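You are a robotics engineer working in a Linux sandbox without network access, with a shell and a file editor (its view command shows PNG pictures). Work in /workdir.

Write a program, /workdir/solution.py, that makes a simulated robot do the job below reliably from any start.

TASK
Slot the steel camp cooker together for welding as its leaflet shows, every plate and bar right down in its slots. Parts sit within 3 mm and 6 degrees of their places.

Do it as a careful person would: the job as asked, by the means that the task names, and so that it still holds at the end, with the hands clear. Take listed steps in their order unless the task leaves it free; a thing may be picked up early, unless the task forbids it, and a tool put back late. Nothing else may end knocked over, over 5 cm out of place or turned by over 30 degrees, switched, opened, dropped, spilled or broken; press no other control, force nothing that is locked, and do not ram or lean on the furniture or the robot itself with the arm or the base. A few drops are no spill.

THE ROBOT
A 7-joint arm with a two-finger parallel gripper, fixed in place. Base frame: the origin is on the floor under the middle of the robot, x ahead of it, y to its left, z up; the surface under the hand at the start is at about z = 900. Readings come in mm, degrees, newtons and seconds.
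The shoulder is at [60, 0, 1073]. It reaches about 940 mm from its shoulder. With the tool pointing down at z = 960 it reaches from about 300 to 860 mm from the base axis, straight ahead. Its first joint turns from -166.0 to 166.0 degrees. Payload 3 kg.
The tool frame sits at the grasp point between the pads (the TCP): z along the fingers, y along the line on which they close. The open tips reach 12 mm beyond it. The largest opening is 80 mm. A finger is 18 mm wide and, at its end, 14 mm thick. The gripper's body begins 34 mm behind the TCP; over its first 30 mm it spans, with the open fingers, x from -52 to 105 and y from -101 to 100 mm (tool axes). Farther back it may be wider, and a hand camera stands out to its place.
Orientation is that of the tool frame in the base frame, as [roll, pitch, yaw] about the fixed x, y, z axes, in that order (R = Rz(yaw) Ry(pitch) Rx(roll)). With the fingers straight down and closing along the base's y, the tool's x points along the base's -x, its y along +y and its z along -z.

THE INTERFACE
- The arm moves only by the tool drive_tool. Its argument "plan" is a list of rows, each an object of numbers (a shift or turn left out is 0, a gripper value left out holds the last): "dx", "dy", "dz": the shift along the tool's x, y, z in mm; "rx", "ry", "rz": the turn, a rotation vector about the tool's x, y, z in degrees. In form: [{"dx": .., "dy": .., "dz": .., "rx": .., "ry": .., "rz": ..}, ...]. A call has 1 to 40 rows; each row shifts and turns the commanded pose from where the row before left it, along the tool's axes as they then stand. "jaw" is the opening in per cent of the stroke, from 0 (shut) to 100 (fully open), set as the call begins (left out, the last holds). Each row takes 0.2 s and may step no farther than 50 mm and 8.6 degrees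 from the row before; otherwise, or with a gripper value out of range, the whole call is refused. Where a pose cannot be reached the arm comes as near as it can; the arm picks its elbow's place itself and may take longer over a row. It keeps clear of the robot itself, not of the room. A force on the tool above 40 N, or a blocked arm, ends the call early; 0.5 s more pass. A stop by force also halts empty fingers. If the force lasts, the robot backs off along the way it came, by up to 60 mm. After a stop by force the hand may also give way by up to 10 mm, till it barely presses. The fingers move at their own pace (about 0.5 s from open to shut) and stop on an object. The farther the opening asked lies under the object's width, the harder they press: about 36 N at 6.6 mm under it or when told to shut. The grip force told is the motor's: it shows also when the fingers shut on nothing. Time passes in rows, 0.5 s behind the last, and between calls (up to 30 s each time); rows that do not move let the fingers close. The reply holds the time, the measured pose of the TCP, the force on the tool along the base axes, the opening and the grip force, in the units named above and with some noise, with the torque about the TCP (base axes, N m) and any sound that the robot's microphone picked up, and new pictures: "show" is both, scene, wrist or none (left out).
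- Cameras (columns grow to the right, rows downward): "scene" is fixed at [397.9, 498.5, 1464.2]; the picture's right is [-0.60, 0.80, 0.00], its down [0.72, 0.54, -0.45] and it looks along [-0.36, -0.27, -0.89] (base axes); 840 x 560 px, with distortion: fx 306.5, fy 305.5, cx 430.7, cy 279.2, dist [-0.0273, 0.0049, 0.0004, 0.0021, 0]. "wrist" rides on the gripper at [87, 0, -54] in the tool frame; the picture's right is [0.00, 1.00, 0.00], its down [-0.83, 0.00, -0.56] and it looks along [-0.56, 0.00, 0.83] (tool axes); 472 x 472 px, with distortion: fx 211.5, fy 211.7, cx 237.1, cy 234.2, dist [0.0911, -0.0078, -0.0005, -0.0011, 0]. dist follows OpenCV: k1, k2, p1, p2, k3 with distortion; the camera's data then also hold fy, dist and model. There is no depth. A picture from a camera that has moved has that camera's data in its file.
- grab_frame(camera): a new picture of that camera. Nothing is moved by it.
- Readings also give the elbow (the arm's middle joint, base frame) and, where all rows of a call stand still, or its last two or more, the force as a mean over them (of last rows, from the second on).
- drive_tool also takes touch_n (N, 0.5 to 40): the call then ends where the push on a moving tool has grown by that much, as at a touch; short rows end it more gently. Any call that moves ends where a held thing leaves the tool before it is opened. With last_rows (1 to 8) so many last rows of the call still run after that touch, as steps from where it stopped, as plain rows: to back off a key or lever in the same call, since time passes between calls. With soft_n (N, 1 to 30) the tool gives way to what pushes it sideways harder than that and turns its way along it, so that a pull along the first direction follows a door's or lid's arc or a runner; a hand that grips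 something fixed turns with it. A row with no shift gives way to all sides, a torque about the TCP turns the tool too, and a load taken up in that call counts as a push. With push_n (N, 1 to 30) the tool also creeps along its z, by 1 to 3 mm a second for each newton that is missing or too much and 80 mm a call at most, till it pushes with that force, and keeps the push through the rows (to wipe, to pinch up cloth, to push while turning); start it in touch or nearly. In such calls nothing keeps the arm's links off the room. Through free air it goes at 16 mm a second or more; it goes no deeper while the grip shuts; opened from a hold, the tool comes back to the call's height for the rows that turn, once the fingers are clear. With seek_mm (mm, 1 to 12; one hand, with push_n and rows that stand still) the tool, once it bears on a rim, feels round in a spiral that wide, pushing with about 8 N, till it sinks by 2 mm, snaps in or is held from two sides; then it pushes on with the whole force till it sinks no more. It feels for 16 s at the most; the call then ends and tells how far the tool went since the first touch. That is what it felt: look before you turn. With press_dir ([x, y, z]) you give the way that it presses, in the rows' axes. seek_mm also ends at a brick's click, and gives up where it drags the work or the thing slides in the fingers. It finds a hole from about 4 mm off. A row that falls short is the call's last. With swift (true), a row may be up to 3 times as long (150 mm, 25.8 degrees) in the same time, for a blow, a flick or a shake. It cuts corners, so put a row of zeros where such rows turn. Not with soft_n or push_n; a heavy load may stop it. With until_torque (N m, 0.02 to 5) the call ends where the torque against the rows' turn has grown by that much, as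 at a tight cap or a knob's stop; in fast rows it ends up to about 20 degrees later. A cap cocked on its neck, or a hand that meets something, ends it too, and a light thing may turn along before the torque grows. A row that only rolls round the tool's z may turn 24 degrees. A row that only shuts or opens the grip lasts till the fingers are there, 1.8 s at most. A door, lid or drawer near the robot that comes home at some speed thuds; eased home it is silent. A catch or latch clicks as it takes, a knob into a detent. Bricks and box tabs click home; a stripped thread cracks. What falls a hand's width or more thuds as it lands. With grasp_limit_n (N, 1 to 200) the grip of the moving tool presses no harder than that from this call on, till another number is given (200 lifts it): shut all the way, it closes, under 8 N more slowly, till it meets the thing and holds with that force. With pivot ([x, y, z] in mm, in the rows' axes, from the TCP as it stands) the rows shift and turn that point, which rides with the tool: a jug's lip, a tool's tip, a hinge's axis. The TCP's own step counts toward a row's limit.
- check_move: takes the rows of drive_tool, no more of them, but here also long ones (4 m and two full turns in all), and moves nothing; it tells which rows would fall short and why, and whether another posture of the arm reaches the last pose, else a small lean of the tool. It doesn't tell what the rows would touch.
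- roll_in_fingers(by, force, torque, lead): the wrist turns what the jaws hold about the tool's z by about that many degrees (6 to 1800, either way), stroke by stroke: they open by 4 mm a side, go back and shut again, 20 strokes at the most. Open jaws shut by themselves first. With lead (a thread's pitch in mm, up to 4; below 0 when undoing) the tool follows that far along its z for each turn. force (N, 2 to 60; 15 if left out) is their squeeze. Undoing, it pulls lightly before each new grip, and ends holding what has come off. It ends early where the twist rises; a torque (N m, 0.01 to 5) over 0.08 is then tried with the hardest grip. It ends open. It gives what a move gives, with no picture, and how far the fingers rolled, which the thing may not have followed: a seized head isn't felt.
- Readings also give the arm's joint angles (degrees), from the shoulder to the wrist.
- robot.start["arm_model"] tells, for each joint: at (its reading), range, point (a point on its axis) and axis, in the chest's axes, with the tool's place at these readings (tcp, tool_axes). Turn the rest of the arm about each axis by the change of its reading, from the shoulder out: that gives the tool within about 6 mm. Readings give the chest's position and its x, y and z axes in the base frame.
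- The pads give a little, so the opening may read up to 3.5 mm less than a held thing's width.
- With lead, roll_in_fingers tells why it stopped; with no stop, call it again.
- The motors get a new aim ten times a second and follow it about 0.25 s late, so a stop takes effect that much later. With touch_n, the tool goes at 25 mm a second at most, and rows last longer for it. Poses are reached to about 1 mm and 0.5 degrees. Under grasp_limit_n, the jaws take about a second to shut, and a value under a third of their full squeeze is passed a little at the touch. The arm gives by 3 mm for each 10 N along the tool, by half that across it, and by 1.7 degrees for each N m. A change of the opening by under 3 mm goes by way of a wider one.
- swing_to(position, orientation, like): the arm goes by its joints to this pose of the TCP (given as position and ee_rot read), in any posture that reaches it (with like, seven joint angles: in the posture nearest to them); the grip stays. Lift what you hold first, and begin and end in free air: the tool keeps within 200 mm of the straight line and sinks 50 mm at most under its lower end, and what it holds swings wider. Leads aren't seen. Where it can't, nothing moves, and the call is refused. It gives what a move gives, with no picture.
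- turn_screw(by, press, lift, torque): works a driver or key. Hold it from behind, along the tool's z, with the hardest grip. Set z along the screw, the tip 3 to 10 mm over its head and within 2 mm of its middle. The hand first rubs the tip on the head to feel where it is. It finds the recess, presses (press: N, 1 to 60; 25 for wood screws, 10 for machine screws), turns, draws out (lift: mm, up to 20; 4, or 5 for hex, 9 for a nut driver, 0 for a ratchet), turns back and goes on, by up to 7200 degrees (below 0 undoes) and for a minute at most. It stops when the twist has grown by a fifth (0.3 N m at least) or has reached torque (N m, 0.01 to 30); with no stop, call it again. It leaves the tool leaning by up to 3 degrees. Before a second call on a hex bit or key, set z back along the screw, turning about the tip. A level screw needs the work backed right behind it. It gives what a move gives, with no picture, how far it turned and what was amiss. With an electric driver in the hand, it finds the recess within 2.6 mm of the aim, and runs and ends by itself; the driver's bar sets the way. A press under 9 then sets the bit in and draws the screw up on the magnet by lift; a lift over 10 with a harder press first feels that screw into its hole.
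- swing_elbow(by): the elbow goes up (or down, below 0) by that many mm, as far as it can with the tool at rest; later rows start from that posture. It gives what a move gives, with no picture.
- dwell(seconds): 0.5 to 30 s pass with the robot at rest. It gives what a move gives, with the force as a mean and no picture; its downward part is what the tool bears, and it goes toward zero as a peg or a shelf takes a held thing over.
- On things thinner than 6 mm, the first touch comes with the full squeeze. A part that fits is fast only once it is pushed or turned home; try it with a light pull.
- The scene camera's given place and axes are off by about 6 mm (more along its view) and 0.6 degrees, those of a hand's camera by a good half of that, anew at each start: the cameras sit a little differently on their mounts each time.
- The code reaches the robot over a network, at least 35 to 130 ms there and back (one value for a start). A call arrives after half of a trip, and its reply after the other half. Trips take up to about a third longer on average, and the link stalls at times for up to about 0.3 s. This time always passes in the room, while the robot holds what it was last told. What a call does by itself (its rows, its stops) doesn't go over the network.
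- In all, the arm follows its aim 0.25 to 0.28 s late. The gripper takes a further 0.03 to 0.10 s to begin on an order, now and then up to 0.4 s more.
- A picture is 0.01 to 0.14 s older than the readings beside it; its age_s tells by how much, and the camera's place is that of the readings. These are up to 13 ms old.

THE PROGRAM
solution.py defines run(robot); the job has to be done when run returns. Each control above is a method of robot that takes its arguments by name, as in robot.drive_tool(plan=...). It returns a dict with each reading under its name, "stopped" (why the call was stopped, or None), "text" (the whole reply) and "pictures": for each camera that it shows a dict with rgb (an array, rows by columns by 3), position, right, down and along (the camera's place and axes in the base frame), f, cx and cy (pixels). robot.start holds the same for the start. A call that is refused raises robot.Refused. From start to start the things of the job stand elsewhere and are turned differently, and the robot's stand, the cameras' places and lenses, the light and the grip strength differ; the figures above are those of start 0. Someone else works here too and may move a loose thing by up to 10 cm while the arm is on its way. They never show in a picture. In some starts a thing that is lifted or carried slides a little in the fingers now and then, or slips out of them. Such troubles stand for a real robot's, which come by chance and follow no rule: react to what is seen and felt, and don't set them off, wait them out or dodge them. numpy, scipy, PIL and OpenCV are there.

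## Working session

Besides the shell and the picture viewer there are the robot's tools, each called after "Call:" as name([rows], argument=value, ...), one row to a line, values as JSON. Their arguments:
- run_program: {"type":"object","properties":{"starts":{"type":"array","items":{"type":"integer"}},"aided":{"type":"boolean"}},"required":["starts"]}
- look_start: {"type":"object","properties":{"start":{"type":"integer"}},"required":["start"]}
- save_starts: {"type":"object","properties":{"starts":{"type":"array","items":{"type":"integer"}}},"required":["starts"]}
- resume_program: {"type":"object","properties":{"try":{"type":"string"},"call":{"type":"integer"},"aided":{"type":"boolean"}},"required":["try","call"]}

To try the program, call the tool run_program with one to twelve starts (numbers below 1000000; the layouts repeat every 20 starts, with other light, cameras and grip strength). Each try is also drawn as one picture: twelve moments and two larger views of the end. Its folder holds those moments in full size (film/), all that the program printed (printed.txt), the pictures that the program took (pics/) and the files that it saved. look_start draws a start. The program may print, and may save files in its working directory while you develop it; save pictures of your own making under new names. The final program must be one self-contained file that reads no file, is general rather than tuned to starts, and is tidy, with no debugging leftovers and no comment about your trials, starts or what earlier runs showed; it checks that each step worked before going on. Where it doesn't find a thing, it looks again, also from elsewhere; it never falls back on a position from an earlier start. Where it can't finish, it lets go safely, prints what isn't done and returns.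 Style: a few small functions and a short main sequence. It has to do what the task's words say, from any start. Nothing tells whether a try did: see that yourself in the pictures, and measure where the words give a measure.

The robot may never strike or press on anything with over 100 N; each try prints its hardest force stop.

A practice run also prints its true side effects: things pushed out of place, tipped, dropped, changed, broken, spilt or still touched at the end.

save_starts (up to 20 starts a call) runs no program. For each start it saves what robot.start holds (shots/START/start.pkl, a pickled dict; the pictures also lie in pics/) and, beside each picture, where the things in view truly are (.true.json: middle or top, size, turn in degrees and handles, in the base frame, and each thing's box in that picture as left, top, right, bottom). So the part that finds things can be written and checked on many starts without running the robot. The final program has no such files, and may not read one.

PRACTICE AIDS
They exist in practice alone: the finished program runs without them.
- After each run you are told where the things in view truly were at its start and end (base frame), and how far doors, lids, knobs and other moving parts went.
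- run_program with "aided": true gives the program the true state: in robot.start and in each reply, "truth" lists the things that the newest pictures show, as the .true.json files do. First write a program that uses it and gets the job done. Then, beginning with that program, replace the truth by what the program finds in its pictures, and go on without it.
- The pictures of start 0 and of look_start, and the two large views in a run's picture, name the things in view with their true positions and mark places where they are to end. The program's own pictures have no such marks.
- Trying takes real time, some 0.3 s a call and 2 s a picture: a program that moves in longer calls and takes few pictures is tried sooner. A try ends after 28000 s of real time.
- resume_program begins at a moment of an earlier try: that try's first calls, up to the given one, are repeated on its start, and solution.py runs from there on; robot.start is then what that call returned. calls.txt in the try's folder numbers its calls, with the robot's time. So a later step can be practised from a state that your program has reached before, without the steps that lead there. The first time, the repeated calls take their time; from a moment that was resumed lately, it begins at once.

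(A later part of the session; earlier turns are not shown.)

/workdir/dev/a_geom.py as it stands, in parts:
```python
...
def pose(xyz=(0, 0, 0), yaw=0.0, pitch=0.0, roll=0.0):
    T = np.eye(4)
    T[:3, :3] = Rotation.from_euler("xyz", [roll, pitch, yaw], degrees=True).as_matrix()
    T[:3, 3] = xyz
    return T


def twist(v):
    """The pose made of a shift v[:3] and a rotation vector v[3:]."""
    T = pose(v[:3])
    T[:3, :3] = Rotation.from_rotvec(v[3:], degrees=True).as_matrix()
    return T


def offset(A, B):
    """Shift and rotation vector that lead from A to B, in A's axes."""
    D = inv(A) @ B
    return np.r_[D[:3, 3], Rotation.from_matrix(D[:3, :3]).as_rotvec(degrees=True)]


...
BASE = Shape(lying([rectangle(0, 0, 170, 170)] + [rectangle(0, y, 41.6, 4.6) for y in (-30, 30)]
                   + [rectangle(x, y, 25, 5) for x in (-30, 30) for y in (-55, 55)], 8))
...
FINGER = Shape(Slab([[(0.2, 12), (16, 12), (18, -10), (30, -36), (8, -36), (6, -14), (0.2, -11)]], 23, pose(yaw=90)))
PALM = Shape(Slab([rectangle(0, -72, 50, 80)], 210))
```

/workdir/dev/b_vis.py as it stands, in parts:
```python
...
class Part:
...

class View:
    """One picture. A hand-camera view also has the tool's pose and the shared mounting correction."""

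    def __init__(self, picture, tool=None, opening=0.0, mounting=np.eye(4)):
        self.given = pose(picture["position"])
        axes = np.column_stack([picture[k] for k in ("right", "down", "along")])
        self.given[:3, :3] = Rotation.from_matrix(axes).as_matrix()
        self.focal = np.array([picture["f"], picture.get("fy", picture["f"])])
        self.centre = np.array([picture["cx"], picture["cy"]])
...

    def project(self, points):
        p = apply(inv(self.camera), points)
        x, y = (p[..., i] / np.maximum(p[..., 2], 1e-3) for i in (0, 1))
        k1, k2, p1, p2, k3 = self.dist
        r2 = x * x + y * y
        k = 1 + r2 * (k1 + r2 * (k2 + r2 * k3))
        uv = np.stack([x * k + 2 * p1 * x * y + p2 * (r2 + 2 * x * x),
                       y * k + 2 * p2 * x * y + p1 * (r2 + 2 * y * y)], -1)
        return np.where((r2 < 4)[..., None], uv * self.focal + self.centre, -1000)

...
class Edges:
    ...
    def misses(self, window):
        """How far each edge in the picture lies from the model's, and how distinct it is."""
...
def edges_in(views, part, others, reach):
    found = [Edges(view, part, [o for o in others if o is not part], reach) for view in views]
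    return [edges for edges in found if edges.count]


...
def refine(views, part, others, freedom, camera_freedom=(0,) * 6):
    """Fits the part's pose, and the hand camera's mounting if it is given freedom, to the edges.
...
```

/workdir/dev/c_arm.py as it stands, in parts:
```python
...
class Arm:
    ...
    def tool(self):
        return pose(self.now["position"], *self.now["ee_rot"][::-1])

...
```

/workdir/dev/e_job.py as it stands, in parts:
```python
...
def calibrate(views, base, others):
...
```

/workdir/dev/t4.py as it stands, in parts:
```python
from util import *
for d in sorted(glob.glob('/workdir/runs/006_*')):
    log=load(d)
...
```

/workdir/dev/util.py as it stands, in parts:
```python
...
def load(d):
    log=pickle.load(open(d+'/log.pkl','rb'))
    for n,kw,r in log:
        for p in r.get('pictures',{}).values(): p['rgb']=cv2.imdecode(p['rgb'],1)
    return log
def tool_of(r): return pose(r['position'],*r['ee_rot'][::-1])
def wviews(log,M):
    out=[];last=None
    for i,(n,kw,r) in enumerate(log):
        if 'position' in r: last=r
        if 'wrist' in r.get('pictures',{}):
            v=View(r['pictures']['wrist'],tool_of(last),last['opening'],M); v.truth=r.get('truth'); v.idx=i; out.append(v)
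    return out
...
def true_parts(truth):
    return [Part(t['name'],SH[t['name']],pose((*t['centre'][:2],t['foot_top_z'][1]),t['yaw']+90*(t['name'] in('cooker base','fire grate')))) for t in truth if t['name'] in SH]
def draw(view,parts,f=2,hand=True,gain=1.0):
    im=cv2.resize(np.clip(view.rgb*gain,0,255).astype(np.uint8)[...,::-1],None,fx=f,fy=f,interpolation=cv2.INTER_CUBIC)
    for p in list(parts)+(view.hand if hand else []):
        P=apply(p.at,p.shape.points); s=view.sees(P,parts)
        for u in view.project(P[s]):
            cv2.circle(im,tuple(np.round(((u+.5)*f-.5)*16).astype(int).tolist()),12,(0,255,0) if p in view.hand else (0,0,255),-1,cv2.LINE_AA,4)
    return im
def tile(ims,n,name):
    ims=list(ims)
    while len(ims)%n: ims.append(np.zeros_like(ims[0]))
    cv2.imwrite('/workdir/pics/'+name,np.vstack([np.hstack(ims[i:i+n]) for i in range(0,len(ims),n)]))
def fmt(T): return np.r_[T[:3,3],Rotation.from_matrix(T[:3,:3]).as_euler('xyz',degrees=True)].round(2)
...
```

```bash
cd /workdir; cat runs/007_start3/notes.txt | cut -c1-190
```

```text
calib views 7
calib 0.9034069424487633 [430.61 417.32 924.87   0.11  -0.05  42.45] [ 3.31  0.79 -1.5   0.08  0.22  0.38]
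fire grate [ 0.14  1.03 -1.46  0.35  0.03  0.09] 0.77
side plate [ 0.56  0.07 -0.07 -0.06  0.26 -0.16] 0.69
side plate [ 0.47  0.89 -1.07  0.4  -0.19 -0.25] 0.71
door plate [ 0.57 -0.05 -1.24  0.05 -0.09 -0.01] 0.62
vent plate [ 0.89  0.73 -0.4  -0.04  0.06 -0.03] 0.67
pot bar [ 0.71 -0.49 -1.11  0.91 -0.07 -0.08] 0.83
pot bar [ 1.06  0.05 -1.5   1.63 -0.09 -0.13] 0.8
pot bar [ 2.   -0.09 -1.58  1.98 -0.06 -0.19] 0.72
grate call 15 t 28.1
 pick fit [ 456.83  194.36  929.28   -0.11    0.07 -167.91] 0.73
 pick fit [ 457.46  191.41  929.34   -0.19    0.06 -167.87] 0.76
 before close [-0.21  0.33 -0.66 -0.11  0.16  0.13] [-0.01  0.42  0.08  0.01  0.01 -0.01] [36.5, -3.5, -10.9, 147.9, -0.7, 35.6, 14.1]
 closed [ 0.02  0.18 -0.66 -0.11  0.16  0.03] [-0.08  0.12  0.06  0.04 -0.01 -0.04] 62.8
 lifted [ 0.01  0.16 -2.01  0.03  0.02  0.  ] 62.8
 base moved [ 0.21  0.02  0.   -0.    0.   -0.02] 0.87
 in hand [ 0.43  0.86 -0.04  0.07 -0.04  0.01] 0.67 [ 0.18  0.06 -2.54  0.    0.    0.  ] 62.8 [46.6, 7.8, 1.7, 123.0, -0.3, 49.3, 6.1]
  at 18 [-0.77  0.23 23.67  0.11  0.01 -0.05] [-0.17 -0.1  -2.35  0.01  0.02  0.  ]
  at 12 [ 0.61 -0.33 18.87 -0.39 -0.19 -0.05] [ 0.19  0.03 -2.08 -0.01 -0.02  0.02]
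  at 8 [-0.12  0.16 15.17  0.01  0.01 -0.05] [ 0.06  0.18 -1.72 -0.02 -0.01  0.01]
  at 5 [-0.12  0.17 12.57  0.01  0.01 -0.05] [-0.02  0.22 -1.88 -0.01 -0.02  0.01]
  at 2 [ 0.03  0.04  8.77  0.01  0.01 -0.05] [ 0.14  0.06 -1.99 -0.02  0.    0.  ]
  probe 0 [-0.45 -0.18  3.57  0.01  0.01 -0.05] [-0.17 -0.03 -0.29  0.04 -0.05 -0.03]
  down 2 [-0.37 -0.25  2.17  0.01  0.01 -0.05] [ 0.12 -0.11 -0.01  0.    0.02  0.  ]
  down -1 [-0.02 -0.2   0.27 -0.09  0.01 -0.05] [ 0.63  0.9   4.28  0.28 -0.03 -0.07]
  down -4 [-0.83 -0.3   0.27 -0.09  0.11  0.05] [-1.14 -1.15 10.17  0.16  0.32  0.13]
  relax [-0.34 -0.35  0.27 -0.09  0.11  0.05] [-0.35 -0.12  4.9   0.18 -0.09  0.04]
  open [-0.23 -0.28  0.37 -0.09  0.01 -0.05] [-0.11  0.02  1.59  0.01 -0.02  0.01] 70.8
 placed [ 0.27  0.75  0.16 -0.22  0.1  -0.01] 0.76
side plate call 41 t 77.9
 pick fit [ 196.94  478.05 1014.41    0.07    0.24  -45.17] 0.91
 pick fit [ 196.7   478.25 1014.47   -0.01    0.24  -45.14] 0.87
 before close [ 0.02 -0.32  0.07  0.01  0.04  0.26] [ 0.31 -0.22 -0.01  0.03  0.01 -0.01] [62.4, -3.5, 11.5, 133.8, 1.2, 49.5, -61.5]
 closed [ 0.09 -0.11 -0.23 -0.09  0.04  0.16] [-0.26 -0.27  0.88  0.    0.01  0.04] 4.0
 lifted [-0.66 -0.84 -4.54 -0.05  0.07  0.04] 4.0
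 base moved [ 0.07 -0.06  0.   -0.    0.   -0.01] 0.9
 in hand [-1.02  1.08 -0.28 -0.03 -0.19 -0.05] 0.8 [ 0.45  0.33 -5.29  0.02  0.01 -0.02] 4.0 [50.9, 4.0, 2.8, 116.3, 0.2, 59.7, 11.4]
  at 18 [-0.1  -0.06 28.99  0.21 -0.01  0.35] [ 0.04 -0.02 -4.66  0.03  0.02  0.07]
  at 12 [-0.51 -0.21 23.19  0.21 -0.01 -0.15] [ 0.33 -0.2  -4.76 -0.01  0.    0.  ]
  at 8 [ 0.47 -0.02 18.19 -0.29 -0.11 -0.15] [ 0.1   0.07 -4.59  0.01  0.01  0.02]
  at 5 [ 0.56 -0.36 16.69  0.21 -0.01 -0.15] [ 0.22  0.03 -4.6  -0.01  0.    0.  ]
  at 2 [-0.74 -0.02 12.99 -0.19  0.19  0.25] [ 0.31  0.2  -4.44 -0.01 -0.02 -0.02]
  probe 0 [-1.04 -0.16 11.49 -0.19  0.29  0.25] [ 0.86  0.94  8.96 -0.09  0.12  0.04]
  probe 0.6 [-0.31  0.17 11.59 -0.09  0.19  0.15] [-1.42 -1.76  9.05 -0.1   0.06  0.01]
  probe -0.6 [ 0.07 -0.61  7.79 -0.19  0.19  0.25] [-0.5  -0.13  0.34  0.04  0.02  0.  ]
  down 2 [ 0.08 -0.6   2.49 -0.19  0.19  0.25] [-0.3  -0.1  -0.06  0.05  0.01 -0.02]
  down -1 [ 0.12 -0.52  0.69 -0.19  0.29  0.25] [-1.27 -0.88  4.   -0.15  0.19  0.07]
  down -4 [-0.12 -0.42  0.59 -0.09  0.39  0.25] [-1.72 -1.81 10.06  0.16 -0.15 -0.02]
  relax [ 0.12 -0.35  0.59 -0.09  0.29  0.25] [-0.65 -0.42  6.81 -0.18  0.16  0.05]
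  open [ 0.26 -0.51  0.59 -0.19  0.29  0.15] [-0.41 -0.35  4.18  0.01 -0.02  0.  ] 11.8
 placed [-0.36  0.16  0.29  0.08  0.11  0.05] 0.95
side plate call 70 t 130.9
 pick fit [ 239.13  520.82 1014.04    0.14   -0.17  -45.11] 0.86
 pick fit [ 239.47  520.66 1014.51    0.18   -0.12  -45.17] 0.87
 before close [-0.61 -0.14 -0.09  0.42 -0.02 -0.07] [ 0.03 -0.37  0.    0.    0.    0.03] [56.3, 5.1, 15.0, 123.5, -2.2, 51.1, -62.3]
 closed [-0.6   0.28 -0.19  0.12 -0.02 -0.07] [-1.07 -1.    0.42 -0.12  0.13  0.01] 4.0
 lifted [-0.96 -0.83 -4.82 -0.06  0.01  0.04] 4.0
 base moved [ 0.08 -0.16 -0.   -0.    0.   -0.08] 0.84
 in hand [-0.44  0.97  0.28  0.09  0.56 -0.17] 0.6 [-0.11  0.31 -5.33 -0.01 -0.04 -0.01] 4.0 [37.6, 2.5, 5.1, 118.4, 0.0, 59.0, 0.0]
  at 18 [ 0.36  0.18 29.85 -0.09 -0.07 -0.35] [-0.1  -0.22 -4.14 -0.05  0.01  0.01]
  at 12 [-0.47  0.02 22.85 -0.09 -0.07  0.15] [ 0.18  0.05 -4.86 -0.01  0.    0.02]
  at 8 [ 0.93 -1.11 18.64 -0.09 -0.07  0.15] [-0.09 -0.2  -4.53  0.01 -0.03 -0.01]
  at 5 [-0.83  0.35 16.14  0.31  0.03  0.15] [-0.22 -0.11 -4.4   0.02  0.02  0.02]
  at 2 [ 0.24  0.07 12.85 -0.09 -0.07 -0.15] [ 0.14  0.04 -4.57 -0.03  0.01  0.  ]
  probe 0 [ 0.48  0.14 11.95 -0.09 -0.17 -0.15] [-0.98 -0.77  8.12 -0.05  0.07 -0.01]
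  probe 0.6 [ 0.17 -0.03 11.85 -0.19 -0.07 -0.15] [ 1.28  1.23  7.57 -0.02  0.09 -0.05]
  probe -0.6 [ 0.86 -0.89  8.04 -0.09 -0.07 -0.15] [-0.41  0.02  0.61  0.03  0.    0.  ]
  down 2 [ 0.79 -0.81  2.54 -0.09 -0.07 -0.15] [-0.17  0.2   0.24 -0.01  0.   -0.05]
  down -1 [ 0.69 -0.73  0.84 -0.09  0.03 -0.15] [-0.96 -0.72  3.27  0.04 -0.01  0.  ]
  down -4 [ 0.62 -0.8   0.84 -0.09  0.03 -0.15] [-1.93 -1.26 10.4   0.19 -0.19  0.04]
  relax [ 0.62 -0.8   0.84 -0.09  0.03 -0.15] [-1.11 -0.55  6.78 -0.03  0.04  0.02]
  open [ 0.76 -0.8   0.74 -0.09  0.03 -0.15] [-0.05 -0.09  4.31  0.   -0.02  0.01] 11.9
 placed [-0.57 -0.06  0.57  0.1   0.11 -0.23] 0.95
vent plate call 99 t 183.0
 pick fit [ 324.13  605.42 1003.53    0.01    0.06  -45.12] 0.95
 pick fit [ 324.23  605.38 1003.35    0.06    0.06  -45.18] 0.88
 before close [-1.15  0.16 -0.05 -0.06 -0.14 -0.18] [-0.45 -0.3  -0.34  0.01 -0.01 -0.01] [49.9, 24.9, 19.0, 98.0, -9.1, 58.6, -62.9]
 closed [-0.87  0.16 -0.05 -0.06  0.36  0.32] [-0.77  0.43  0.37  0.02  0.08 -0.07] 4.0
 lifted [ 0.02  0.21 -4.32  0.02 -0.01  0.  ] 4.0
 base moved [-0.44 -0.01  0.    0.    0.   -0.1 ] 0.64
 in hand [ 0.63  0.3   0.68 -0.11  0.05 -0.07] 0.87 [ 0.41  0.07 -4.65  0.02 -0.02  0.01] 4.0 [34.6, 9.6, 14.7, 96.0, -2.9, 74.6, -82.6]
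  at 18 [  0.45  -0.61 117.83  -0.05   0.35   0.05] [-0.05  0.2  -4.26 -0.03  0.02  0.01]
  at 12 [  0.68   0.44 112.04   0.15  -0.15   0.05] [-0.12 -0.18 -4.76  0.01 -0.01  0.01]
  at 8 [ -0.62  -0.5  107.83  -0.55   0.25   0.05] [-0.43  0.27 -4.3   0.01  0.01 -0.02]
  at 5 [  0.37  -0.36 105.74   0.05  -0.15   0.05] [-0.12  0.09 -4.28  0.    0.04  0.01]
  at 2 [  0.15  -0.02 102.14   0.05  -0.15   0.05] [-0.2  -0.45 -4.68  0.05  0.01  0.01]
  probe 0 [ 0.2   0.6  95.84  0.05 -0.15 -0.45] [ 0.24  0.46  0.34 -0.04  0.    0.  ]
  down 92 [ 0.06  0.74 92.14  0.05 -0.15 -0.45] [ 0.43  0.63 -0.2  -0.08 -0.03 -0.04]
  down 72 [ 0.43  1.37 71.54  0.05 -0.15 -0.45] [ 0.22  0.91  0.16 -0.03  0.   -0.03]
  down 52 [ 0.42  0.86 51.34  0.05 -0.15 -0.45] [-0.03  0.63  0.29 -0.05 -0.01 -0.02]
  down 32 [ 0.41  0.34 31.84  0.05 -0.15 -0.45] [-0.13  0.19  0.35 -0.03 -0.03  0.  ]
  down 12 [ 0.51  0.4  11.84  0.05 -0.15 -0.45] [ 0.02  0.27  0.49 -0.07  0.03  0.01]
  down 2 [ 0.26  0.24  1.14  0.05 -0.15 -0.35] [-0.31  0.26  0.39 -0.06  0.02  0.  ]
  down -1 [ 0.17  0.31  0.64  0.05 -0.05 -0.45] [-0.21 -0.23  3.81  0.06  0.02 -0.03]
  down -4 [ 0.24  0.38  0.54  0.05 -0.05 -0.45] [-0.8  -0.62 10.18 -0.29 -0.14 -0.07]
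  relax [ 0.39  0.38  0.54  0.05 -0.15 -0.45] [-0.72 -0.53  8.3   0.11  0.23  0.11]
  open [ 0.32  0.16  0.54 -0.05 -0.15 -0.45] [ 0.54  0.53  4.36 -0.05 -0.03 -0.01] 11.5
 placed [ 0.37  0.42  0.91 -0.13 -0.19 -0.55] 0.9
door plate call 129 t 238.5
 pick fit [ 281.5   562.94 1002.82   -0.6    -0.08  -44.92] 0.86
 pick fit [ 282.12  562.44 1002.84   -0.79   -0.09  -45.16] 0.79
 before close [ 0.56 -0.29 -0.16 -0.41 -0.09  0.04] [ 0.18 -0.17 -0.02  0.    0.03 -0.04] [44.7, 16.5, 25.2, 110.9, -7.9, 55.5, -61.1]
 closed [ 0.56 -0.58 -0.26 -0.11  0.01  0.04] [ 0.81  0.73 -0.01  0.09 -0.1   0.02] 4.1
 lifted [ 0.43  1.13 -3.61  0.06 -0.02  0.08] 4.1
 base moved [ 0.13 -0.49  0.   -0.   -0.    0.04] 0.8
 in hand [-0.53  0.38  1.25 -0.09  0.17 -0.13] 0.84 [-0.06  0.23 -4.03 -0.02 -0.01  0.01] 4.1 [31.6, -10.5, 16.1, 119.2, 3.2, 70.8, -86.1]
  at 18 [ -0.26  -0.15 118.61   0.05   0.1    0.05] [ 0.   -0.01 -3.68  0.    0.   -0.02]
  at 12 [ -0.25  -0.16 112.01   0.05   0.1    0.05] [ 0.2   0.18 -3.96  0.02 -0.05 -0.02]
  at 8 [ -0.32  -0.09 107.71   0.05   0.1    0.05] [-0.06  0.03 -3.87  0.    0.03  0.04]
  at 5 [  0.51  -0.45 104.91  -0.15  -0.3   -0.25] [ 0.23  0.17 -3.89  0.01  0.    0.03]
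  at 2 [  0.36  -0.32 102.81  -0.15  -0.3   -0.25] [-0.13 -0.07 -3.8   0.    0.02  0.  ]
  probe 0 [-0.63  0.75 96.11  0.15  0.3   0.15] [ 0.14 -0.21  0.28 -0.02  0.02  0.01]
  down 92 [-0.33  0.62 91.31  0.15  0.3   0.15] [ 0.07 -0.3   0.13 -0.01 -0.01 -0.01]
  down 72 [-0.15  0.61 71.81  0.15  0.3   0.15] [-0.09 -0.08  0.18 -0.02  0.01 -0.02]
  down 52 [-1.03  0.62 51.81  0.15  0.3   0.15] [-0.04 -0.01  0.31 -0.05 -0.03 -0.04]
  STOP stopped in row 6: the force on the tool changed by as much as was asked; the commanded pose now lies on the row's line, as far along as the tool got [ 391.   379.7 1058.8 -179.8    0.
  down 32 [-0.4   0.72 47.72  0.15  0.4   0.25] [-0.47 -0.13  0.9  -0.04 -0.06  0.03]
  down 12 [-0.33  0.03  8.71  0.15  0.    0.15] [ 2.28 -1.76  0.89 -0.14 -0.16  0.01]
  down 2 [-0.41 -0.32  0.22  0.05  0.4   0.15] [ 2.34 -2.52  4.82 -0.01  0.01  0.01]
  down -1 [-0.19 -0.24  0.12  0.15  0.3   0.15] [ 2.97 -1.38 11.27  0.11  0.26  0.07]
  down -4 [-0.26 -0.02  0.12  0.25  0.3   0.15] [ 0.97 -3.53 17.17 -0.25 -0.05 -0.09]
  relax [-0.27 -0.03  0.11  0.15  0.3   0.15] [ 1.43 -3.28 12.08  0.11  0.28  0.08]
  open [-0.19 -0.25  0.11  0.05  0.3   0.25] [ 0.01  0.17  3.32 -0.01 -0.02 -0.02] 12.0
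 placed [-0.45  0.34  0.44  0.04  0.06  0.06] 0.85
pot bar call 159 t 293.4
 pick fit [532.53 262.5  932.93   0.69  -0.07 -45.19] 0.87
 pick fit [532.54 262.42 932.98   0.46  -0.07 -45.18] 0.87
 before close [-0.31  0.08 -0.42  0.14 -0.27  0.32] [-0.32  0.05  1.07 -0.05  0.    0.  ] [22.8, 10.0, 6.2, 128.9, -1.1, 40.6, -104.7]
 closed [-0.09  0.29 -0.72  0.14 -0.27  0.22] [-0.72 -0.4   2.44 -0.03 -0.01  0.02] 3.8
 lifted [-0.21  0.08 -1.16  0.01  0.03 -0.02] 3.8
 base moved [-0.01 -0.33 -0.   -0.    0.    0.08] 0.8
 in hand [ 0.19  0.42  0.54  0.22  0.03 -0.24] 0.93 [-0.17 -0.04 -1.75  0.01 -0.01 -0.02] 3.8 [30.5, 1.0, 17.8, 115.8, 0.2, 63.2, -84.4]
  at 18 [-1.28 -0.18 33.8  -0.05  0.12  0.15] [ 0.14  0.18 -1.16 -0.02 -0.02  0.02]
  at 12 [-0.29  0.53 27.21  0.05 -0.38 -0.35] [-0.13  0.18 -1.3   0.    0.    0.  ]
  at 8 [ 0.03 -0.55 24.31 -0.05  0.12  0.15] [-0.1  -0.06 -1.4   0.01  0.    0.01]
  at 5 [ 0.05  0.79 21.21 -0.05  0.12  0.15] [-0.08  0.26 -1.33  0.    0.02  0.  ]
  at 2 [-0.11 -0.42 17.51 -0.05  0.12  0.15] [ 0.04  0.02 -1.36  0.01  0.01 -0.01]
  probe 0 [-0.08 -0.46 12.41  0.05 -0.38 -0.35] [ 0.14 -0.08 -0.19 -0.01  0.   -0.01]
  down 8 [ 0.76 -0.    8.11  0.05 -0.38 -0.35] [-0.21  0.59 -0.09  0.    0.03  0.  ]
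  down 2 [ 0.69  0.2   2.41  0.05 -0.38 -0.35] [-0.05  0.08  0.07 -0.03  0.01  0.03]
  down -1 [ 0.48  0.12 -0.59  0.05 -0.38 -0.35] [-0.02  0.02  0.23 -0.01 -0.03  0.03]
  down -4 [ 0.32  0.23 -0.79  0.15 -0.18 -0.35] [-0.38 -0.42  4.86  0.05  0.08  0.01]
  relax [ 0.37  0.04 -0.79  0.05 -0.28 -0.35] [-0.08 -0.14  1.72  0.03  0.05  0.05]
  open [ 0.44  0.12 -1.79  0.05 -0.28 -0.35] [ 0.11 -0.26  1.31  0.02 -0.02  0.01] 11.9
 placed [ 0.27  0.43  0.06  0.27 -0.52 -0.5 ] 0.93
pot bar call 185 t 335.7
 pick fit [567.83 298.   932.57   2.24  -0.09 -45.15] 0.81
 pick fit [569.74 295.99 932.64   2.74  -0.09 -45.15] 0.82
 before close [-0.18  0.03 -2.05  0.16 -0.08  0.26] [-1.07 -0.31  4.38 -0.11  0.1  -0.05] [23.4, 16.3, 6.8, 120.2, -1.8, 40.8, -103.4]
 closed [ 0.31  0.68 -1.58 -0.04 -0.09  0.06] [-2.56 -2.27  4.44 -0.08  0.09  0.14] 4.0
 lifted [ 0.22 -0.34 -1.46  0.01  0.    0.01] 4.0
 base moved [-0.3  -0.47  0.    0.    0.    0.08] 0.86
 in hand [-0.59  0.26  1.05  0.05 -0.71 -0.35] 0.77 [ 0.15  0.12 -1.46  0.04  0.   -0.02] 4.0 [31.1, 6.1, 17.5, 109.7, -1.7, 64.3, -83.4]
  at 18 [-0.08  0.47 34.02 -0.05 -0.2  -0.25] [-0.36 -0.01 -1.39 -0.03  0.01  0.03]
  at 12 [-0.16 -0.68 28.62 -0.05 -0.2   0.25] [ 0.05 -0.08 -1.33  0.01 -0.01  0.01]
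  at 8 [-0.3   0.56 24.12 -0.15  0.3  -0.25] [ 0.08  0.43 -1.23 -0.01  0.    0.04]
  at 5 [-0.42  0.79 21.02 -0.05 -0.2   0.25] [-0.06  0.27 -1.62  0.02  0.02 -0.01]
  at 2 [-0.06 -0.74 17.92 -0.05  0.1  -0.05] [-0.11 -0.33 -1.35 -0.03  0.01  0.02]
  probe 0 [ 0.83  0.21 12.12 -0.05  0.1  -0.05] [ 0.01  0.2  -0.1   0.04  0.02 -0.01]
  down 8 [ 0.9   0.28  8.02 -0.05  0.1  -0.05] [0.23 0.13 0.31 0.03 0.01 0.  ]
  down 2 [ 0.98  0.35  1.72 -0.05  0.1  -0.05] [ 0.39  0.33 -0.48 -0.01 -0.02 -0.03]
  down -1 [ 0.54  0.25 -1.08 -0.05  0.   -0.05] [ 0.98 -0.22  0.54  0.   -0.01  0.  ]
  down -4 [ 0.71  0.37 -1.28  0.05 -0.2  -0.05] [-0.65 -0.84  6.43 -0.04 -0.07 -0.06]
  relax [ 0.87  0.41 -1.18 -0.05 -0.1  -0.05] [ 0.32  0.26  2.02 -0.01 -0.07 -0.03]
  open [ 1.02  0.27 -2.08 -0.05 -0.1  -0.05] [ 0.22  0.26  1.37  0.05  0.05 -0.05] 11.9
 placed [-0.4   0.6  -0.35  0.27 -0.09 -0.34] 0.95
pot bar call 211 t 377.9
 pick fit [603.31 333.14 932.45   2.56  -0.07 -45.13] 0.85
 pick fit [603.27 333.57 932.47   2.7   -0.07 -45.24] 0.71
 before close [-0.01  0.09 -2.23 -0.1  -0.08 -0.24] [-0.6  -0.12  3.16 -0.06  0.07 -0.01] [23.8, 23.7, 8.2, 108.9, -3.7, 45.2, -101.2]
 closed [ 0.07  0.76 -1.56 -0.3  -0.08 -0.24] [-2.52 -2.3   3.88 -0.07  0.09  0.02] 3.7
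 lifted [ 0.05  0.04 -1.32 -0.02 -0.03  0.  ] 3.7
 base moved [ 0.09 -0.37  0.   -0.    0.    0.05] 0.82
 in hand [ 0.4   0.27  1.28  0.04 -0.   -0.17] 0.88 [ 0.18  0.13 -1.83  0.   -0.02  0.01] 3.7 [29.5, -4.4, 18.6, 121.7, 1.9, 62.3, -85.5]
  at 18 [-0.23 -0.37 33.5   0.05  0.11 -0.25] [-0.25  0.18 -1.2   0.01 -0.03 -0.01]
  at 12 [-0.13 -0.61 28.3  -0.45 -0.09 -0.25] [ 0.   -0.33 -1.54 -0.02 -0.03  0.  ]
  at 8 [ 0.26  0.14 23.5   0.05  0.11  0.25] [ 0.1   0.03 -1.42 -0.01 -0.03  0.  ]
  at 5 [ 0.39  0.57 21.3   0.05  0.11  0.25] [ 0.02  0.06 -1.24  0.03 -0.01  0.03]
  at 2 [-0.3  -0.85 18.7   0.15 -0.39 -0.25] [ 0.22 -0.12 -1.11 -0.01 -0.02  0.  ]
  probe 0 [ 0.33  0.58 12.3  -0.05  0.11 -0.25] [-0.65  0.55 -0.4   0.02 -0.01  0.01]
  down 8 [ 0.26  0.79  8.   -0.05  0.11 -0.25] [-0.21 -0.12 -0.79  0.05  0.03  0.01]
  down 2 [ 0.08  0.42  1.5  -0.05  0.11 -0.25] [-0.62  0.02 -0.33 -0.01  0.    0.03]
  down -1 [ 0.27  0.42 -1.3  -0.05  0.01 -0.25] [-0.25 -0.15  0.    0.01  0.06 -0.01]
  down -4 [ 0.29  0.53 -1.5   0.05 -0.19 -0.25] [-1.62 -1.17  6.82 -0.13 -0.03  0.01]
  relax [ 0.24  0.53 -1.4   0.05 -0.09 -0.25] [-0.47  0.07  1.58 -0.07 -0.07  0.01]
  open [ 0.11  0.39 -2.5   0.05 -0.09 -0.25] [-0.21  0.18  1.22  0.01  0.01  0.  ] 11.8
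 placed [ 0.27  0.52 -0.34  0.43 -0.14 -0.37] 0.95
```

View /workdir/runs/007_start3/film.png

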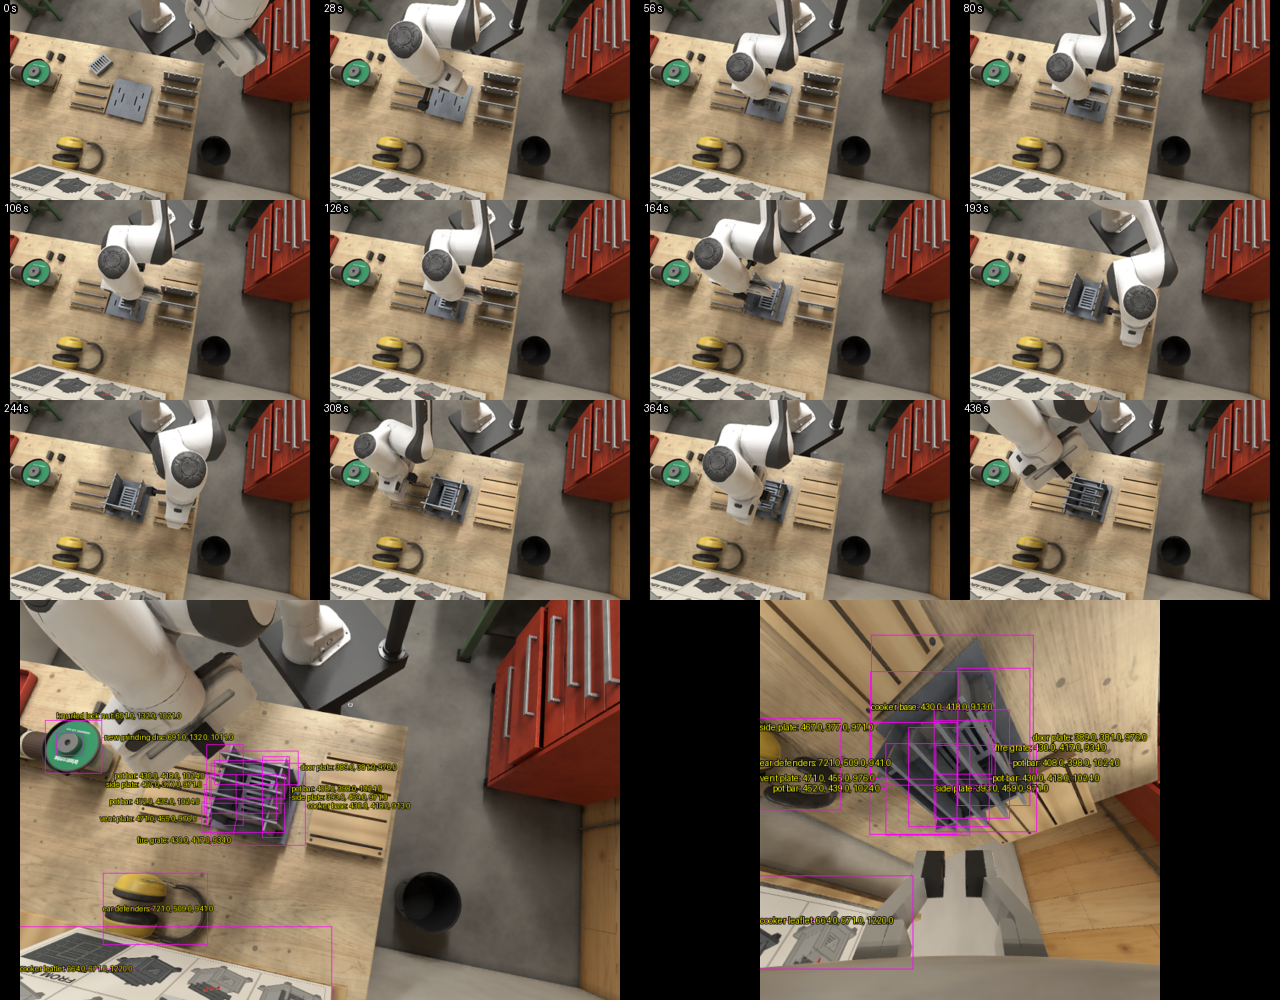

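```bash
cd /workdir/dev; cat > t7.py <<'E'
from util import *
log=load('/workdir/runs/007_start3')
aim=tool_of(log[0][2]); rows=[]
for i,(n,kw,r) in enumerate(log):
    if n=='drive_tool':
        for row in kw['plan']: aim=aim@twist(np.array([row.get(k,0) for k in ('dx','dy','dz','rx','ry','rz')]))
        if r['stopped']: break
        if len(kw['plan'])<12: rows.append(np.r_[i,fmt(aim),r['position'],r['ee_rot']])
rows=np.array(rows)
for r in rows[18:50]: print(r)
for k in range(6):
    e=(rows[:,7+k]-rows[:,1+k]+180)%360-180
    for q in ((1,0.5) if k<3 else (0.5,)):
        ph=2*np.pi*rows[:,1+k]/q
        c=np.mean((e-e.mean())*np.exp(1j*ph)); print(k,q,'amp',round(2*abs(c),3),'phase',round(np.degrees(np.angle(c))),'std',e.std().round(3), 'std after', (e+rows[:,1+k]-np.round(rows[:,1+k]/q)*q).std().round(3))
V=wviews(log,np.eye(4))
N=inv(V[0].tool)@V[0].given
for v in V[:22]: print(v.idx,offset(v.tool,v.given@inv(N)))
E
python t7.py
```

```text
[  39.    430.66  418.57  978.7  -179.97    0.   -137.23  430.1   417.4   979.    179.8    -0.1  -137.6 ]
[  41.    430.66  418.57  978.7  -179.97    0.   -137.23  430.1   417.4   978.9   179.8    -0.1  -137.6 ]
[  44.    196.9   479.1  1025.25 -179.89    0.31  -44.93  195.9   478.5  1025.8  -180.      0.2   -44.9 ]
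[  46.    197.66  478.88  999.92 -179.9     0.34  -45.17  196.9   478.5  1000.4   180.      0.2   -45.4 ]
[  47.    197.66  478.88  999.92 -179.9     0.34  -45.17  196.8   478.3  1000.7   179.9     0.2   -45.3 ]
[  48.    197.66  478.88 1027.92 -179.9     0.34  -45.17  197.1   478.6  1028.3   179.9     0.2   -45.3 ]
[  51.    392.9   458.69 1039.82 -179.82    0.12 -137.3   393.3   458.   1040.2  -179.9     0.   -137.2 ]
[  52.    393.09  458.32 1033.83  179.97    0.14 -137.64  393.5   458.4  1034.4  -179.9     0.   -137.7 ]
[  53.    393.08  457.55 1029.64  179.76    0.15 -137.49  393.6   457.1  1029.4   179.6    -0.1  -137.7 ]
[  54.    392.96  458.08 1027.45 -179.95    0.26 -137.34  392.6   457.8  1027.9  -179.9     0.   -137.7 ]
[  55.    393.85  457.93 1023.76  179.84    0.27 -137.19  394.    457.7  1024.2   179.7     0.2  -137.3 ]
[  57.    393.33  457.88 1018.27 -179.97    0.09 -137.43  394.    457.9  1022.7   179.7     0.3  -137.3 ]
[  58.    393.74  457.42 1024.77 -179.97    0.09 -137.43  393.5   457.   1024.7   179.7     0.2  -137.3 ]
[  59.    393.73  457.44 1018.27 -179.97    0.09 -137.43  393.7   457.4  1022.8   179.8     0.2  -137.4 ]
[  60.    392.93  458.31 1024.77 -179.97    0.09 -137.43  393.5   457.3  1025.2   179.7     0.2  -137.3 ]
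[  61.    392.92  458.32 1018.27 -179.97    0.09 -137.43  393.    457.6  1019.    179.7     0.2  -137.3 ]
[  62.    392.92  458.33 1012.77 -179.97    0.09 -137.43  393.    457.6  1013.7   179.7     0.2  -137.3 ]
[  63.    392.92  458.34 1009.77 -179.97    0.09 -137.43  392.9   457.4  1011.9   179.7     0.3  -137.3 ]
[  64.    392.92  458.34 1006.77 -179.97    0.09 -137.43  392.9   457.5  1011.8   179.8     0.4  -137.3 ]
[  66.    392.92  458.34 1009.27 -179.97    0.09 -137.43  392.9   457.4  1011.8   179.8     0.3  -137.3 ]
[  67.    392.92  458.34 1009.27 -179.97    0.09 -137.43  392.8   457.3  1011.8   179.7     0.3  -137.4 ]
[  68.    392.92  458.34 1049.27 -179.97    0.09 -137.43  393.2   457.4  1050.    179.9    -0.1  -137.4 ]
[  70.    392.92  458.34 1049.27 -179.97    0.09 -137.43  393.2   457.5  1050.    179.9    -0.1  -137.4 ]
[  73.    238.45  520.15 1023.47 -179.56   -0.17  -45.27  238.5   520.   1024.4  -179.9    -0.2   -45.1 ]
[  75.    239.47  520.82  999.58 -179.48   -0.09  -45.34  239.2   521.2  1000.6  -179.4    -0.1   -45.1 ]
[  76.    239.47  520.82  999.58 -179.48   -0.09  -45.34  238.9   520.9  1000.7  -179.7    -0.1   -45.1 ]
[  77.    239.47  520.82 1027.58 -179.48   -0.09  -45.34  238.5   520.9  1026.8  -179.5    -0.1   -45.  ]
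[  80.    467.71  376.71 1040.21  179.98    0.04 -137.7   468.3   376.5  1040.8   179.8     0.   -137.9 ]
[  81.    467.66  377.13 1033.37 -179.93    0.11 -137.34  468.8   377.2  1033.8   179.8     0.   -137.4 ]
[  82.    467.11  376.87 1029.52 -179.84    0.18 -137.49  467.    377.1  1029.6   179.8     0.   -137.4 ]
[  83.    468.36  376.71 1026.87 -179.75    0.25 -137.64  468.7   377.6  1027.1  -179.8     0.1  -137.4 ]
[  84.    467.9   376.06 1023.73  179.94    0.22 -137.79  468.3   376.7  1023.8   179.8     0.   -137.7 ]
0 1 amp 0.079 phase -38 std 0.561 std after 0.612
0 0.5 amp 0.111 phase -86 std 0.561 std after 0.57
1 1 amp 0.42 phase -25 std 0.617 std after 0.665
1 0.5 amp 0.271 phase -146 std 0.617 std after 0.623
2 1 amp 0.423 phase 86 std 1.524 std after 1.624
2 0.5 amp 0.448 phase -44 std 1.524 std after 1.512
3 0.5 amp 0.06 phase -112 std 0.163 std after 0.177
4 0.5 amp 0.088 phase 22 std 0.166 std after 0.247
5 0.5 amp 0.059 phase 12 std 0.175 std after 0.262
0 [-0.  0.  0. -0.  0.  0.]
2 [ 0.67 -0.04 -0.3   0.01 -0.06  0.01]
4 [-0.31  0.64 -0.37  0.06  0.03 -0.06]
6 [-0.07  0.65 -0.25 -0.    0.    0.  ]
8 [ 0.02 -0.26 -0.4   0.01 -0.03 -0.04]
10 [ 1.6  -0.27 -0.35 -0.08 -0.07 -0.  ]
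12 [ 1.7   0.43  0.27  0.01 -0.1  -0.04]
14 [ 1.3   1.33 -0.25  0.02 -0.1  -0.03]
18 [ 0.31  0.08 -0.38  0.03  0.01  0.04]
20 [ 0.29 -0.08 -0.16 -0.02 -0.04 -0.06]
25 [ 0.38 -0.45  0.1  -0.01  0.03 -0.03]
31 [ 0.44 -0.43 -0.32 -0.04  0.02 -0.01]
36 [ 0.59 -0.25 -0.14 -0.03 -0.02  0.02]
40 [ 0.61 -0.44  0.22  0.02 -0.02 -0.03]
43 [ 1.9   0.18 -0.07  0.06 -0.11 -0.03]
45 [ 1.96  0.12 -0.2   0.   -0.13 -0.02]
50 [ 0.46 -0.59  0.01 -0.02 -0.02 -0.07]
56 [ 0.66 -0.49  0.05 -0.   -0.03  0.04]
65 [ 0.66 -0.56 -0.18 -0.05  0.02  0.05]
69 [ 0.47 -0.25 -0.08 -0.06 -0.02 -0.06]
72 [ 1.84  0.21 -0.26  0.07 -0.05 -0.01]
74 [ 1.83 -0.17 -0.28  0.03 -0.06 -0.02]
```

```bash
cd /workdir/dev; cat > t8.py <<'E'
from util import *
for d in sorted(glob.glob('/workdir/runs/00[67]_*')):
    log=load(d); V=wviews(log,np.eye(4))[:13]
    # given = W @ tool @ N : linear solve for world shift and N
    A=np.vstack([np.hstack([v.tool[:3,:3],np.eye(3)[:,:2]]) for v in V[1:]]); y=np.hstack([v.given[:3,3]-v.tool[:3,3] for v in V[1:]])
    s=np.linalg.lstsq(A,y,rcond=None)[0]
    R=Rotation.from_matrix([(inv(v.tool)@v.given)[:3,:3] for v in V]).mean().as_matrix()
    print(d[-11:],s,(A@s-y).std().round(2),(R[:,2]*100),R[:,0]*100)
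p=log[0][2]['pictures']['wrist']; print({k:v for k,v in p.items() if k!='rgb'})
print(log[0][2]['text'][:1500])
E
python t8.py
```

```text
/006_start0 [ 86.59   0.02 -53.18  -0.42  -1.24] 0.13 [-56.27  -0.03  82.66] [ -0.03 100.     0.01]
/006_start1 [ 86.58  -0.05 -53.19  -0.53  -1.3 ] 0.16 [-56.26  -0.07  82.67] [ -0.11 100.     0.01]
006_start10 [ 86.46  -0.01 -53.23   1.09  -0.31] 0.15 [-56.22   0.02  82.7 ] [  0.03 100.    -0.01]
006_start11 [ 86.56   0.04 -53.19  -0.64   0.93] 0.12 [-56.19   0.09  82.72] [  0.12 100.    -0.03]
006_start13 [ 86.59   0.04 -53.27   1.09  -0.08] 0.15 [-56.24  -0.06  82.69] [ -0.08 100.     0.03]
006_start15 [ 86.62  -0.05 -53.3   -0.32  -1.2 ] 0.15 [-56.23   0.02  82.69] [ -0.02 100.    -0.04]
006_start17 [ 86.49  -0.01 -53.19  -0.53   1.17] 0.13 [-56.25  -0.05  82.68] [  0.01 100.     0.06]
006_start19 [ 86.61   0.01 -53.11   0.95  -1.26] 0.16 [-56.22   0.03  82.7 ] [  0.02 100.    -0.02]
/006_start6 [ 86.56   0.05 -53.23  -1.02   0.16] 0.16 [-56.2   -0.07  82.71] [ -0.12 100.     0.01]
/006_start8 [ 86.6   -0.   -53.13  -1.14  -0.56] 0.13 [-56.23   0.06  82.69] [  0.19 100.     0.06]
/007_start3 [ 86.59   0.06 -53.34   0.89  -0.45] 0.15 [-56.22   0.1   82.7 ] [  0.12 100.    -0.04]
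{'position': array([  89.7,  531.2, 1311.3]), 'right': array([-0.,  1.,  0.]), 'down': array([0.83, 0.  , 0.56]), 'along': array([ 0.56,  0.  , -0.83]), 'f': 211.5, 'cx': 237.1, 'cy': 234.2, 'fy': 211.7, 'dist': array([ 0.09, -0.01, -0.  , -0.  ,  0.  ]), 'model': 'radial', 'age_s': 0.105}
time: 0.0
position: [175.4, 531.7, 1258.1]
ee_rot: [-180.0, 0.0, 180.0]
contact_force: [1.1, -0.1, 0.8]
torque: [0.01, 0.03, 0.01]
opening: 80.2
finger_force: 0.0
joint angles: [77.4, -2.2, 0.3, 93.6, 0.0, 88.6, 77.7]
elbow: [74.4, 67.7, 1390.8]
chest position: [-0.0, -0.1, 1073.0]
chest axes: [[1.0, 0.0, 0.0], [0.0, 1.0, 0.0], [0.0, 0.0, 1.0]]
```

```bash
cd /workdir/dev; cat > t9.py <<'E'
from util import *
import util
util.note=lambda *a:None
N=pose((86.57,0,-53.2))@pose(pitch=-34.21)@pose(yaw=90)
for d in sorted(glob.glob('/workdir/runs/006_*')):
    log=load(d)
    for mode in (0,1):
        M=np.eye(4); V=wviews(log,M)[1:13]; P=true_parts(V[0].truth); b=P[0]; T0=b.at.copy()
        if mode:
            for v in V: v.given=v.tool@N
        a=calibrate(V,b,P[1:]); refine(V,b,P,(5,5,5,.3,.3,2),(3,3,5,.5,.5,.5))
        ms=np.hstack([e.misses(1)[0][e.weight==1] for e in edges_in(V,b,P,6)])
        per=[]
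        for v in V:
            q=Part('b',BASE,b.at); refine([v],q,P[1:],(3,3,0,0,0,2)); per.append(offset(b.at,q.at)[[0,1,5]])
        print(d[-11:],mode,fmt(b.at)-fmt(T0),offset(np.eye(4),M),round(a,3),np.median(abs(ms)).round(3),np.std(per,0))
E
python t9.py
```

```text
/006_start0 0 [-0.6  -1.52 -0.32 -0.02  0.25 -0.04] [-2.2   2.78 -0.98 -0.27  0.03  0.25] 0.868 0.186 [0.21 0.15 0.14]
/006_start0 1 [-0.62 -0.36 -0.52 -0.1   0.15  0.08] [-1.88  2.55 -0.89 -0.31  0.    0.12] 0.882 0.182 [0.18 0.1  0.13]
/006_start1 0 [-0.51 -1.68 -0.79 -0.01  0.09  0.31] [ 1.29  0.21  5.44 -0.15 -0.17  0.61] 0.831 0.213 [0.21 0.23 0.11]
/006_start1 1 [-0.34 -0.46 -0.35  0.05  0.02  0.39] [ 1.1   0.53  5.11 -0.13 -0.14  0.6 ] 0.835 0.199 [0.13 0.14 0.11]
006_start10 0 [ 1.11 -0.23 -0.38  0.09 -0.08 -0.42] [ 1.9  -3.33  4.49 -0.01 -0.31 -0.19] 0.805 0.191 [0.29 0.09 0.17]
006_start10 1 [ 0.15  0.04 -0.29  0.06 -0.05 -0.4 ] [ 1.66 -3.13  4.43 -0.   -0.26 -0.21] 0.793 0.221 [0.35 0.17 0.17]
006_start11 0 [-1.04  1.21 -0.47 -0.08 -0.01  0.19] [ 2.07  0.41 -0.43 -0.22  0.13 -0.12] 0.851 0.233 [0.22 0.19 0.07]
006_start11 1 [-0.14  0.2  -0.79 -0.09  0.    0.12] [ 1.83  0.17 -0.13 -0.24  0.22 -0.05] 0.844 0.248 [0.29 0.24 0.07]
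006_start13 0 [ 0.98  0.01 -0.89 -0.02 -0.07 -0.42] [-3.02 -1.13 15.79 -0.37  0.18 -0.48] 0.803 0.228 [0.12 0.17 0.12]
006_start13 1 [-0.32  0.23 -0.17  0.05 -0.06 -0.48] [-2.82 -0.84 15.06 -0.39  0.13 -0.4 ] 0.81 0.215 [0.21 0.18 0.13]
006_start15 0 [-0.35 -1.51 -0.56  0.13 -0.09  0.28] [-0.54 -3.78  4.69 -0.08 -0.1   0.35] 0.848 0.163 [0.12 0.11 0.12]
006_start15 1 [ 0.02 -0.45 -0.9   0.06 -0.14  0.3 ] [-0.78 -3.63  4.78 -0.02 -0.05  0.37] 0.858 0.179 [0.11 0.17 0.11]
006_start17 0 [-0.11  1.31 -0.88 -0.11 -0.26 -0.72] [ 0.23 -1.17  5.15  0.12  0.05  0.15] 0.834 0.219 [0.23 0.23 0.14]
006_start17 1 [ 0.1   0.2  -0.36 -0.02 -0.1  -0.73] [ 0.63 -1.21  4.9   0.04 -0.05  0.16] 0.854 0.189 [0.2  0.16 0.13]
006_start19 0 [ 0.54 -1.28 -0.84 -0.12  0.22 -0.29] [-0.03  0.24  2.25  0.06 -0.04  0.05] 0.88 0.203 [0.21 0.16 0.09]
006_start19 1 [-0.27 -0.16 -0.01  0.01  0.31 -0.26] [-0.15  0.85  1.61  0.13 -0.02  0.04] 0.882 0.226 [0.17 0.24 0.1 ]
/006_start6 0 [-0.8  -0.31 -0.88  0.06 -0.1  -0.32] [ 2.67 -0.02  6.25 -0.02  0.07  0.12] 0.82 0.214 [0.18 0.13 0.13]
/006_start6 1 [ 0.41 -0.39  0.24  0.11 -0.19 -0.31] [ 2.74  0.43  5.34 -0.04  0.03  0.15] 0.824 0.202 [0.19 0.13 0.12]
/006_start8 0 [-0.7  -0.99 -0.13 -0.31 -0.01  0.46] [ 3.05 -0.65  0.76 -0.36  0.58 -0.07] 0.853 0.237 [0.19 0.21 0.16]
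/006_start8 1 [ 0.25 -0.3  -0.12 -0.33 -0.07  0.2 ] [ 3.49 -0.59  0.8  -0.35  0.5   0.08] 0.853 0.243 [0.22 0.21 0.14]
```

```bash
cd /workdir/dev; python - <<'E'
import re
s=open('b_vis.py').read()
old=s[s.index('class View:'):s.index('    def project(')]
new='''def camera_of(picture):
    T = pose(picture["position"])
    T[:3, :3] = Rotation.from_matrix(np.column_stack([picture[k] for k in ("right", "down", "along")])).as_matrix()
    return T


class View:
    """One picture. The hand camera's views have the tool's pose and share the camera's mounting on it."""

    def __init__(self, picture, tool=None, opening=0.0, mounting=None):
        self.focal = np.array([picture["f"], picture.get("fy", picture["f"])])
        self.centre = np.array([picture["cx"], picture["cy"]])
        self.dist = picture.get("dist", np.zeros(5))
        self.rgb = np.asarray(picture["rgb"], np.float32)
        self.light = cv2.GaussianBlur((self.rgb / 255) ** 2.2, (0, 0), 0.6)
        self.carrier, self.mounting, self.hand = np.eye(4), camera_of(picture), []
        if tool is not None:
            fingers = [Part("finger", FINGER, tool @ pose(yaw=yaw) @ pose((0, opening / 2, 0))) for yaw in (0, 180)]
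            self.carrier, self.mounting, self.hand = tool, mounting, [Part("palm", PALM, tool), *fingers]

    @property
    def camera(self):
        return self.carrier @ self.mounting

'''
open('b_vis.py','w').write(s.replace(old,new))
s=open('util.py').read()
s=s.replace("out=[];last=None\n","out=[];last=None\n    M[:]=inv(tool_of(log[0][2]))@camera_of(log[0][2]['pictures']['wrist'])\n")
open('util.py','w').write(s)
E
cat > t10.py <<'E'
from util import *
log=load('/workdir/runs/007_start3'); M=np.eye(4); V=wviews(log,M); P=true_parts(V[1].truth); b=P[0]
print(calibrate(V[1:8],b,P[1:]),fmt(b.at),fmt(M))
E=true_parts(V[-1].truth); E[0].at=b.at
for p in E[1:]:
    a=refine(V[-3:],p,E,(1,1,1,1,1,1)); print(p.name,fmt(inv(b.at)@p.at),round(a,2))
tile([draw(V[i],E,3,False,1.5)[250:1050,300:1100] for i in (-3,-1)]+[draw(V[i],[],3,False,1.5)[250:1050,300:1100] for i in (-3,-1)],2,'o.png')
pickle.dump((M,b.at),open('/tmp/m3.pkl','wb'))
print([v.idx for v in V])
E
python t10.py
```

```text
calib views 7
0.896644549763033 [429.93 417.75 925.97   0.08  -0.06  42.39] [ 86.55   3.22 -56.26 -34.09   0.47  90.18]
fire grate [  -0.26   -0.29   22.58    0.14    0.68 -179.98] 0.8
side plate [  0.75  55.36 100.35   0.11  -0.16 179.79] 0.87
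side plate [  0.21 -54.78 100.4    0.15  -0.03 179.68] 0.81
door plate [-54.87   0.79  99.83   0.06   0.14 -89.95] 0.88
vent plate [ 55.82   0.41  99.99  -0.1    0.03 -90.38] 0.91
pot bar [  0.41   0.05 113.12   0.28   0.01 -90.46] 0.92
pot bar [ 30.7    0.7  113.08   0.19  -0.1  -90.35] 0.97
pot bar [-29.27  -0.02 113.06   0.13  -0.2  -90.38] 0.93
[0, 2, 4, 6, 8, 10, 12, 14, 18, 20, 25, 31, 36, 40, 43, 45, 50, 56, 65, 69, 72, 74, 79, 85, 94, 98, 101, 103, 108, 114, 124, 128, 131, 133, 138, 144, 154, 158, 161, 163, 168, 174, 180, 184, 187, 189, 194, 200, 206, 210, 213, 215, 220, 226, 232, 236, 238, 240, 242]
```

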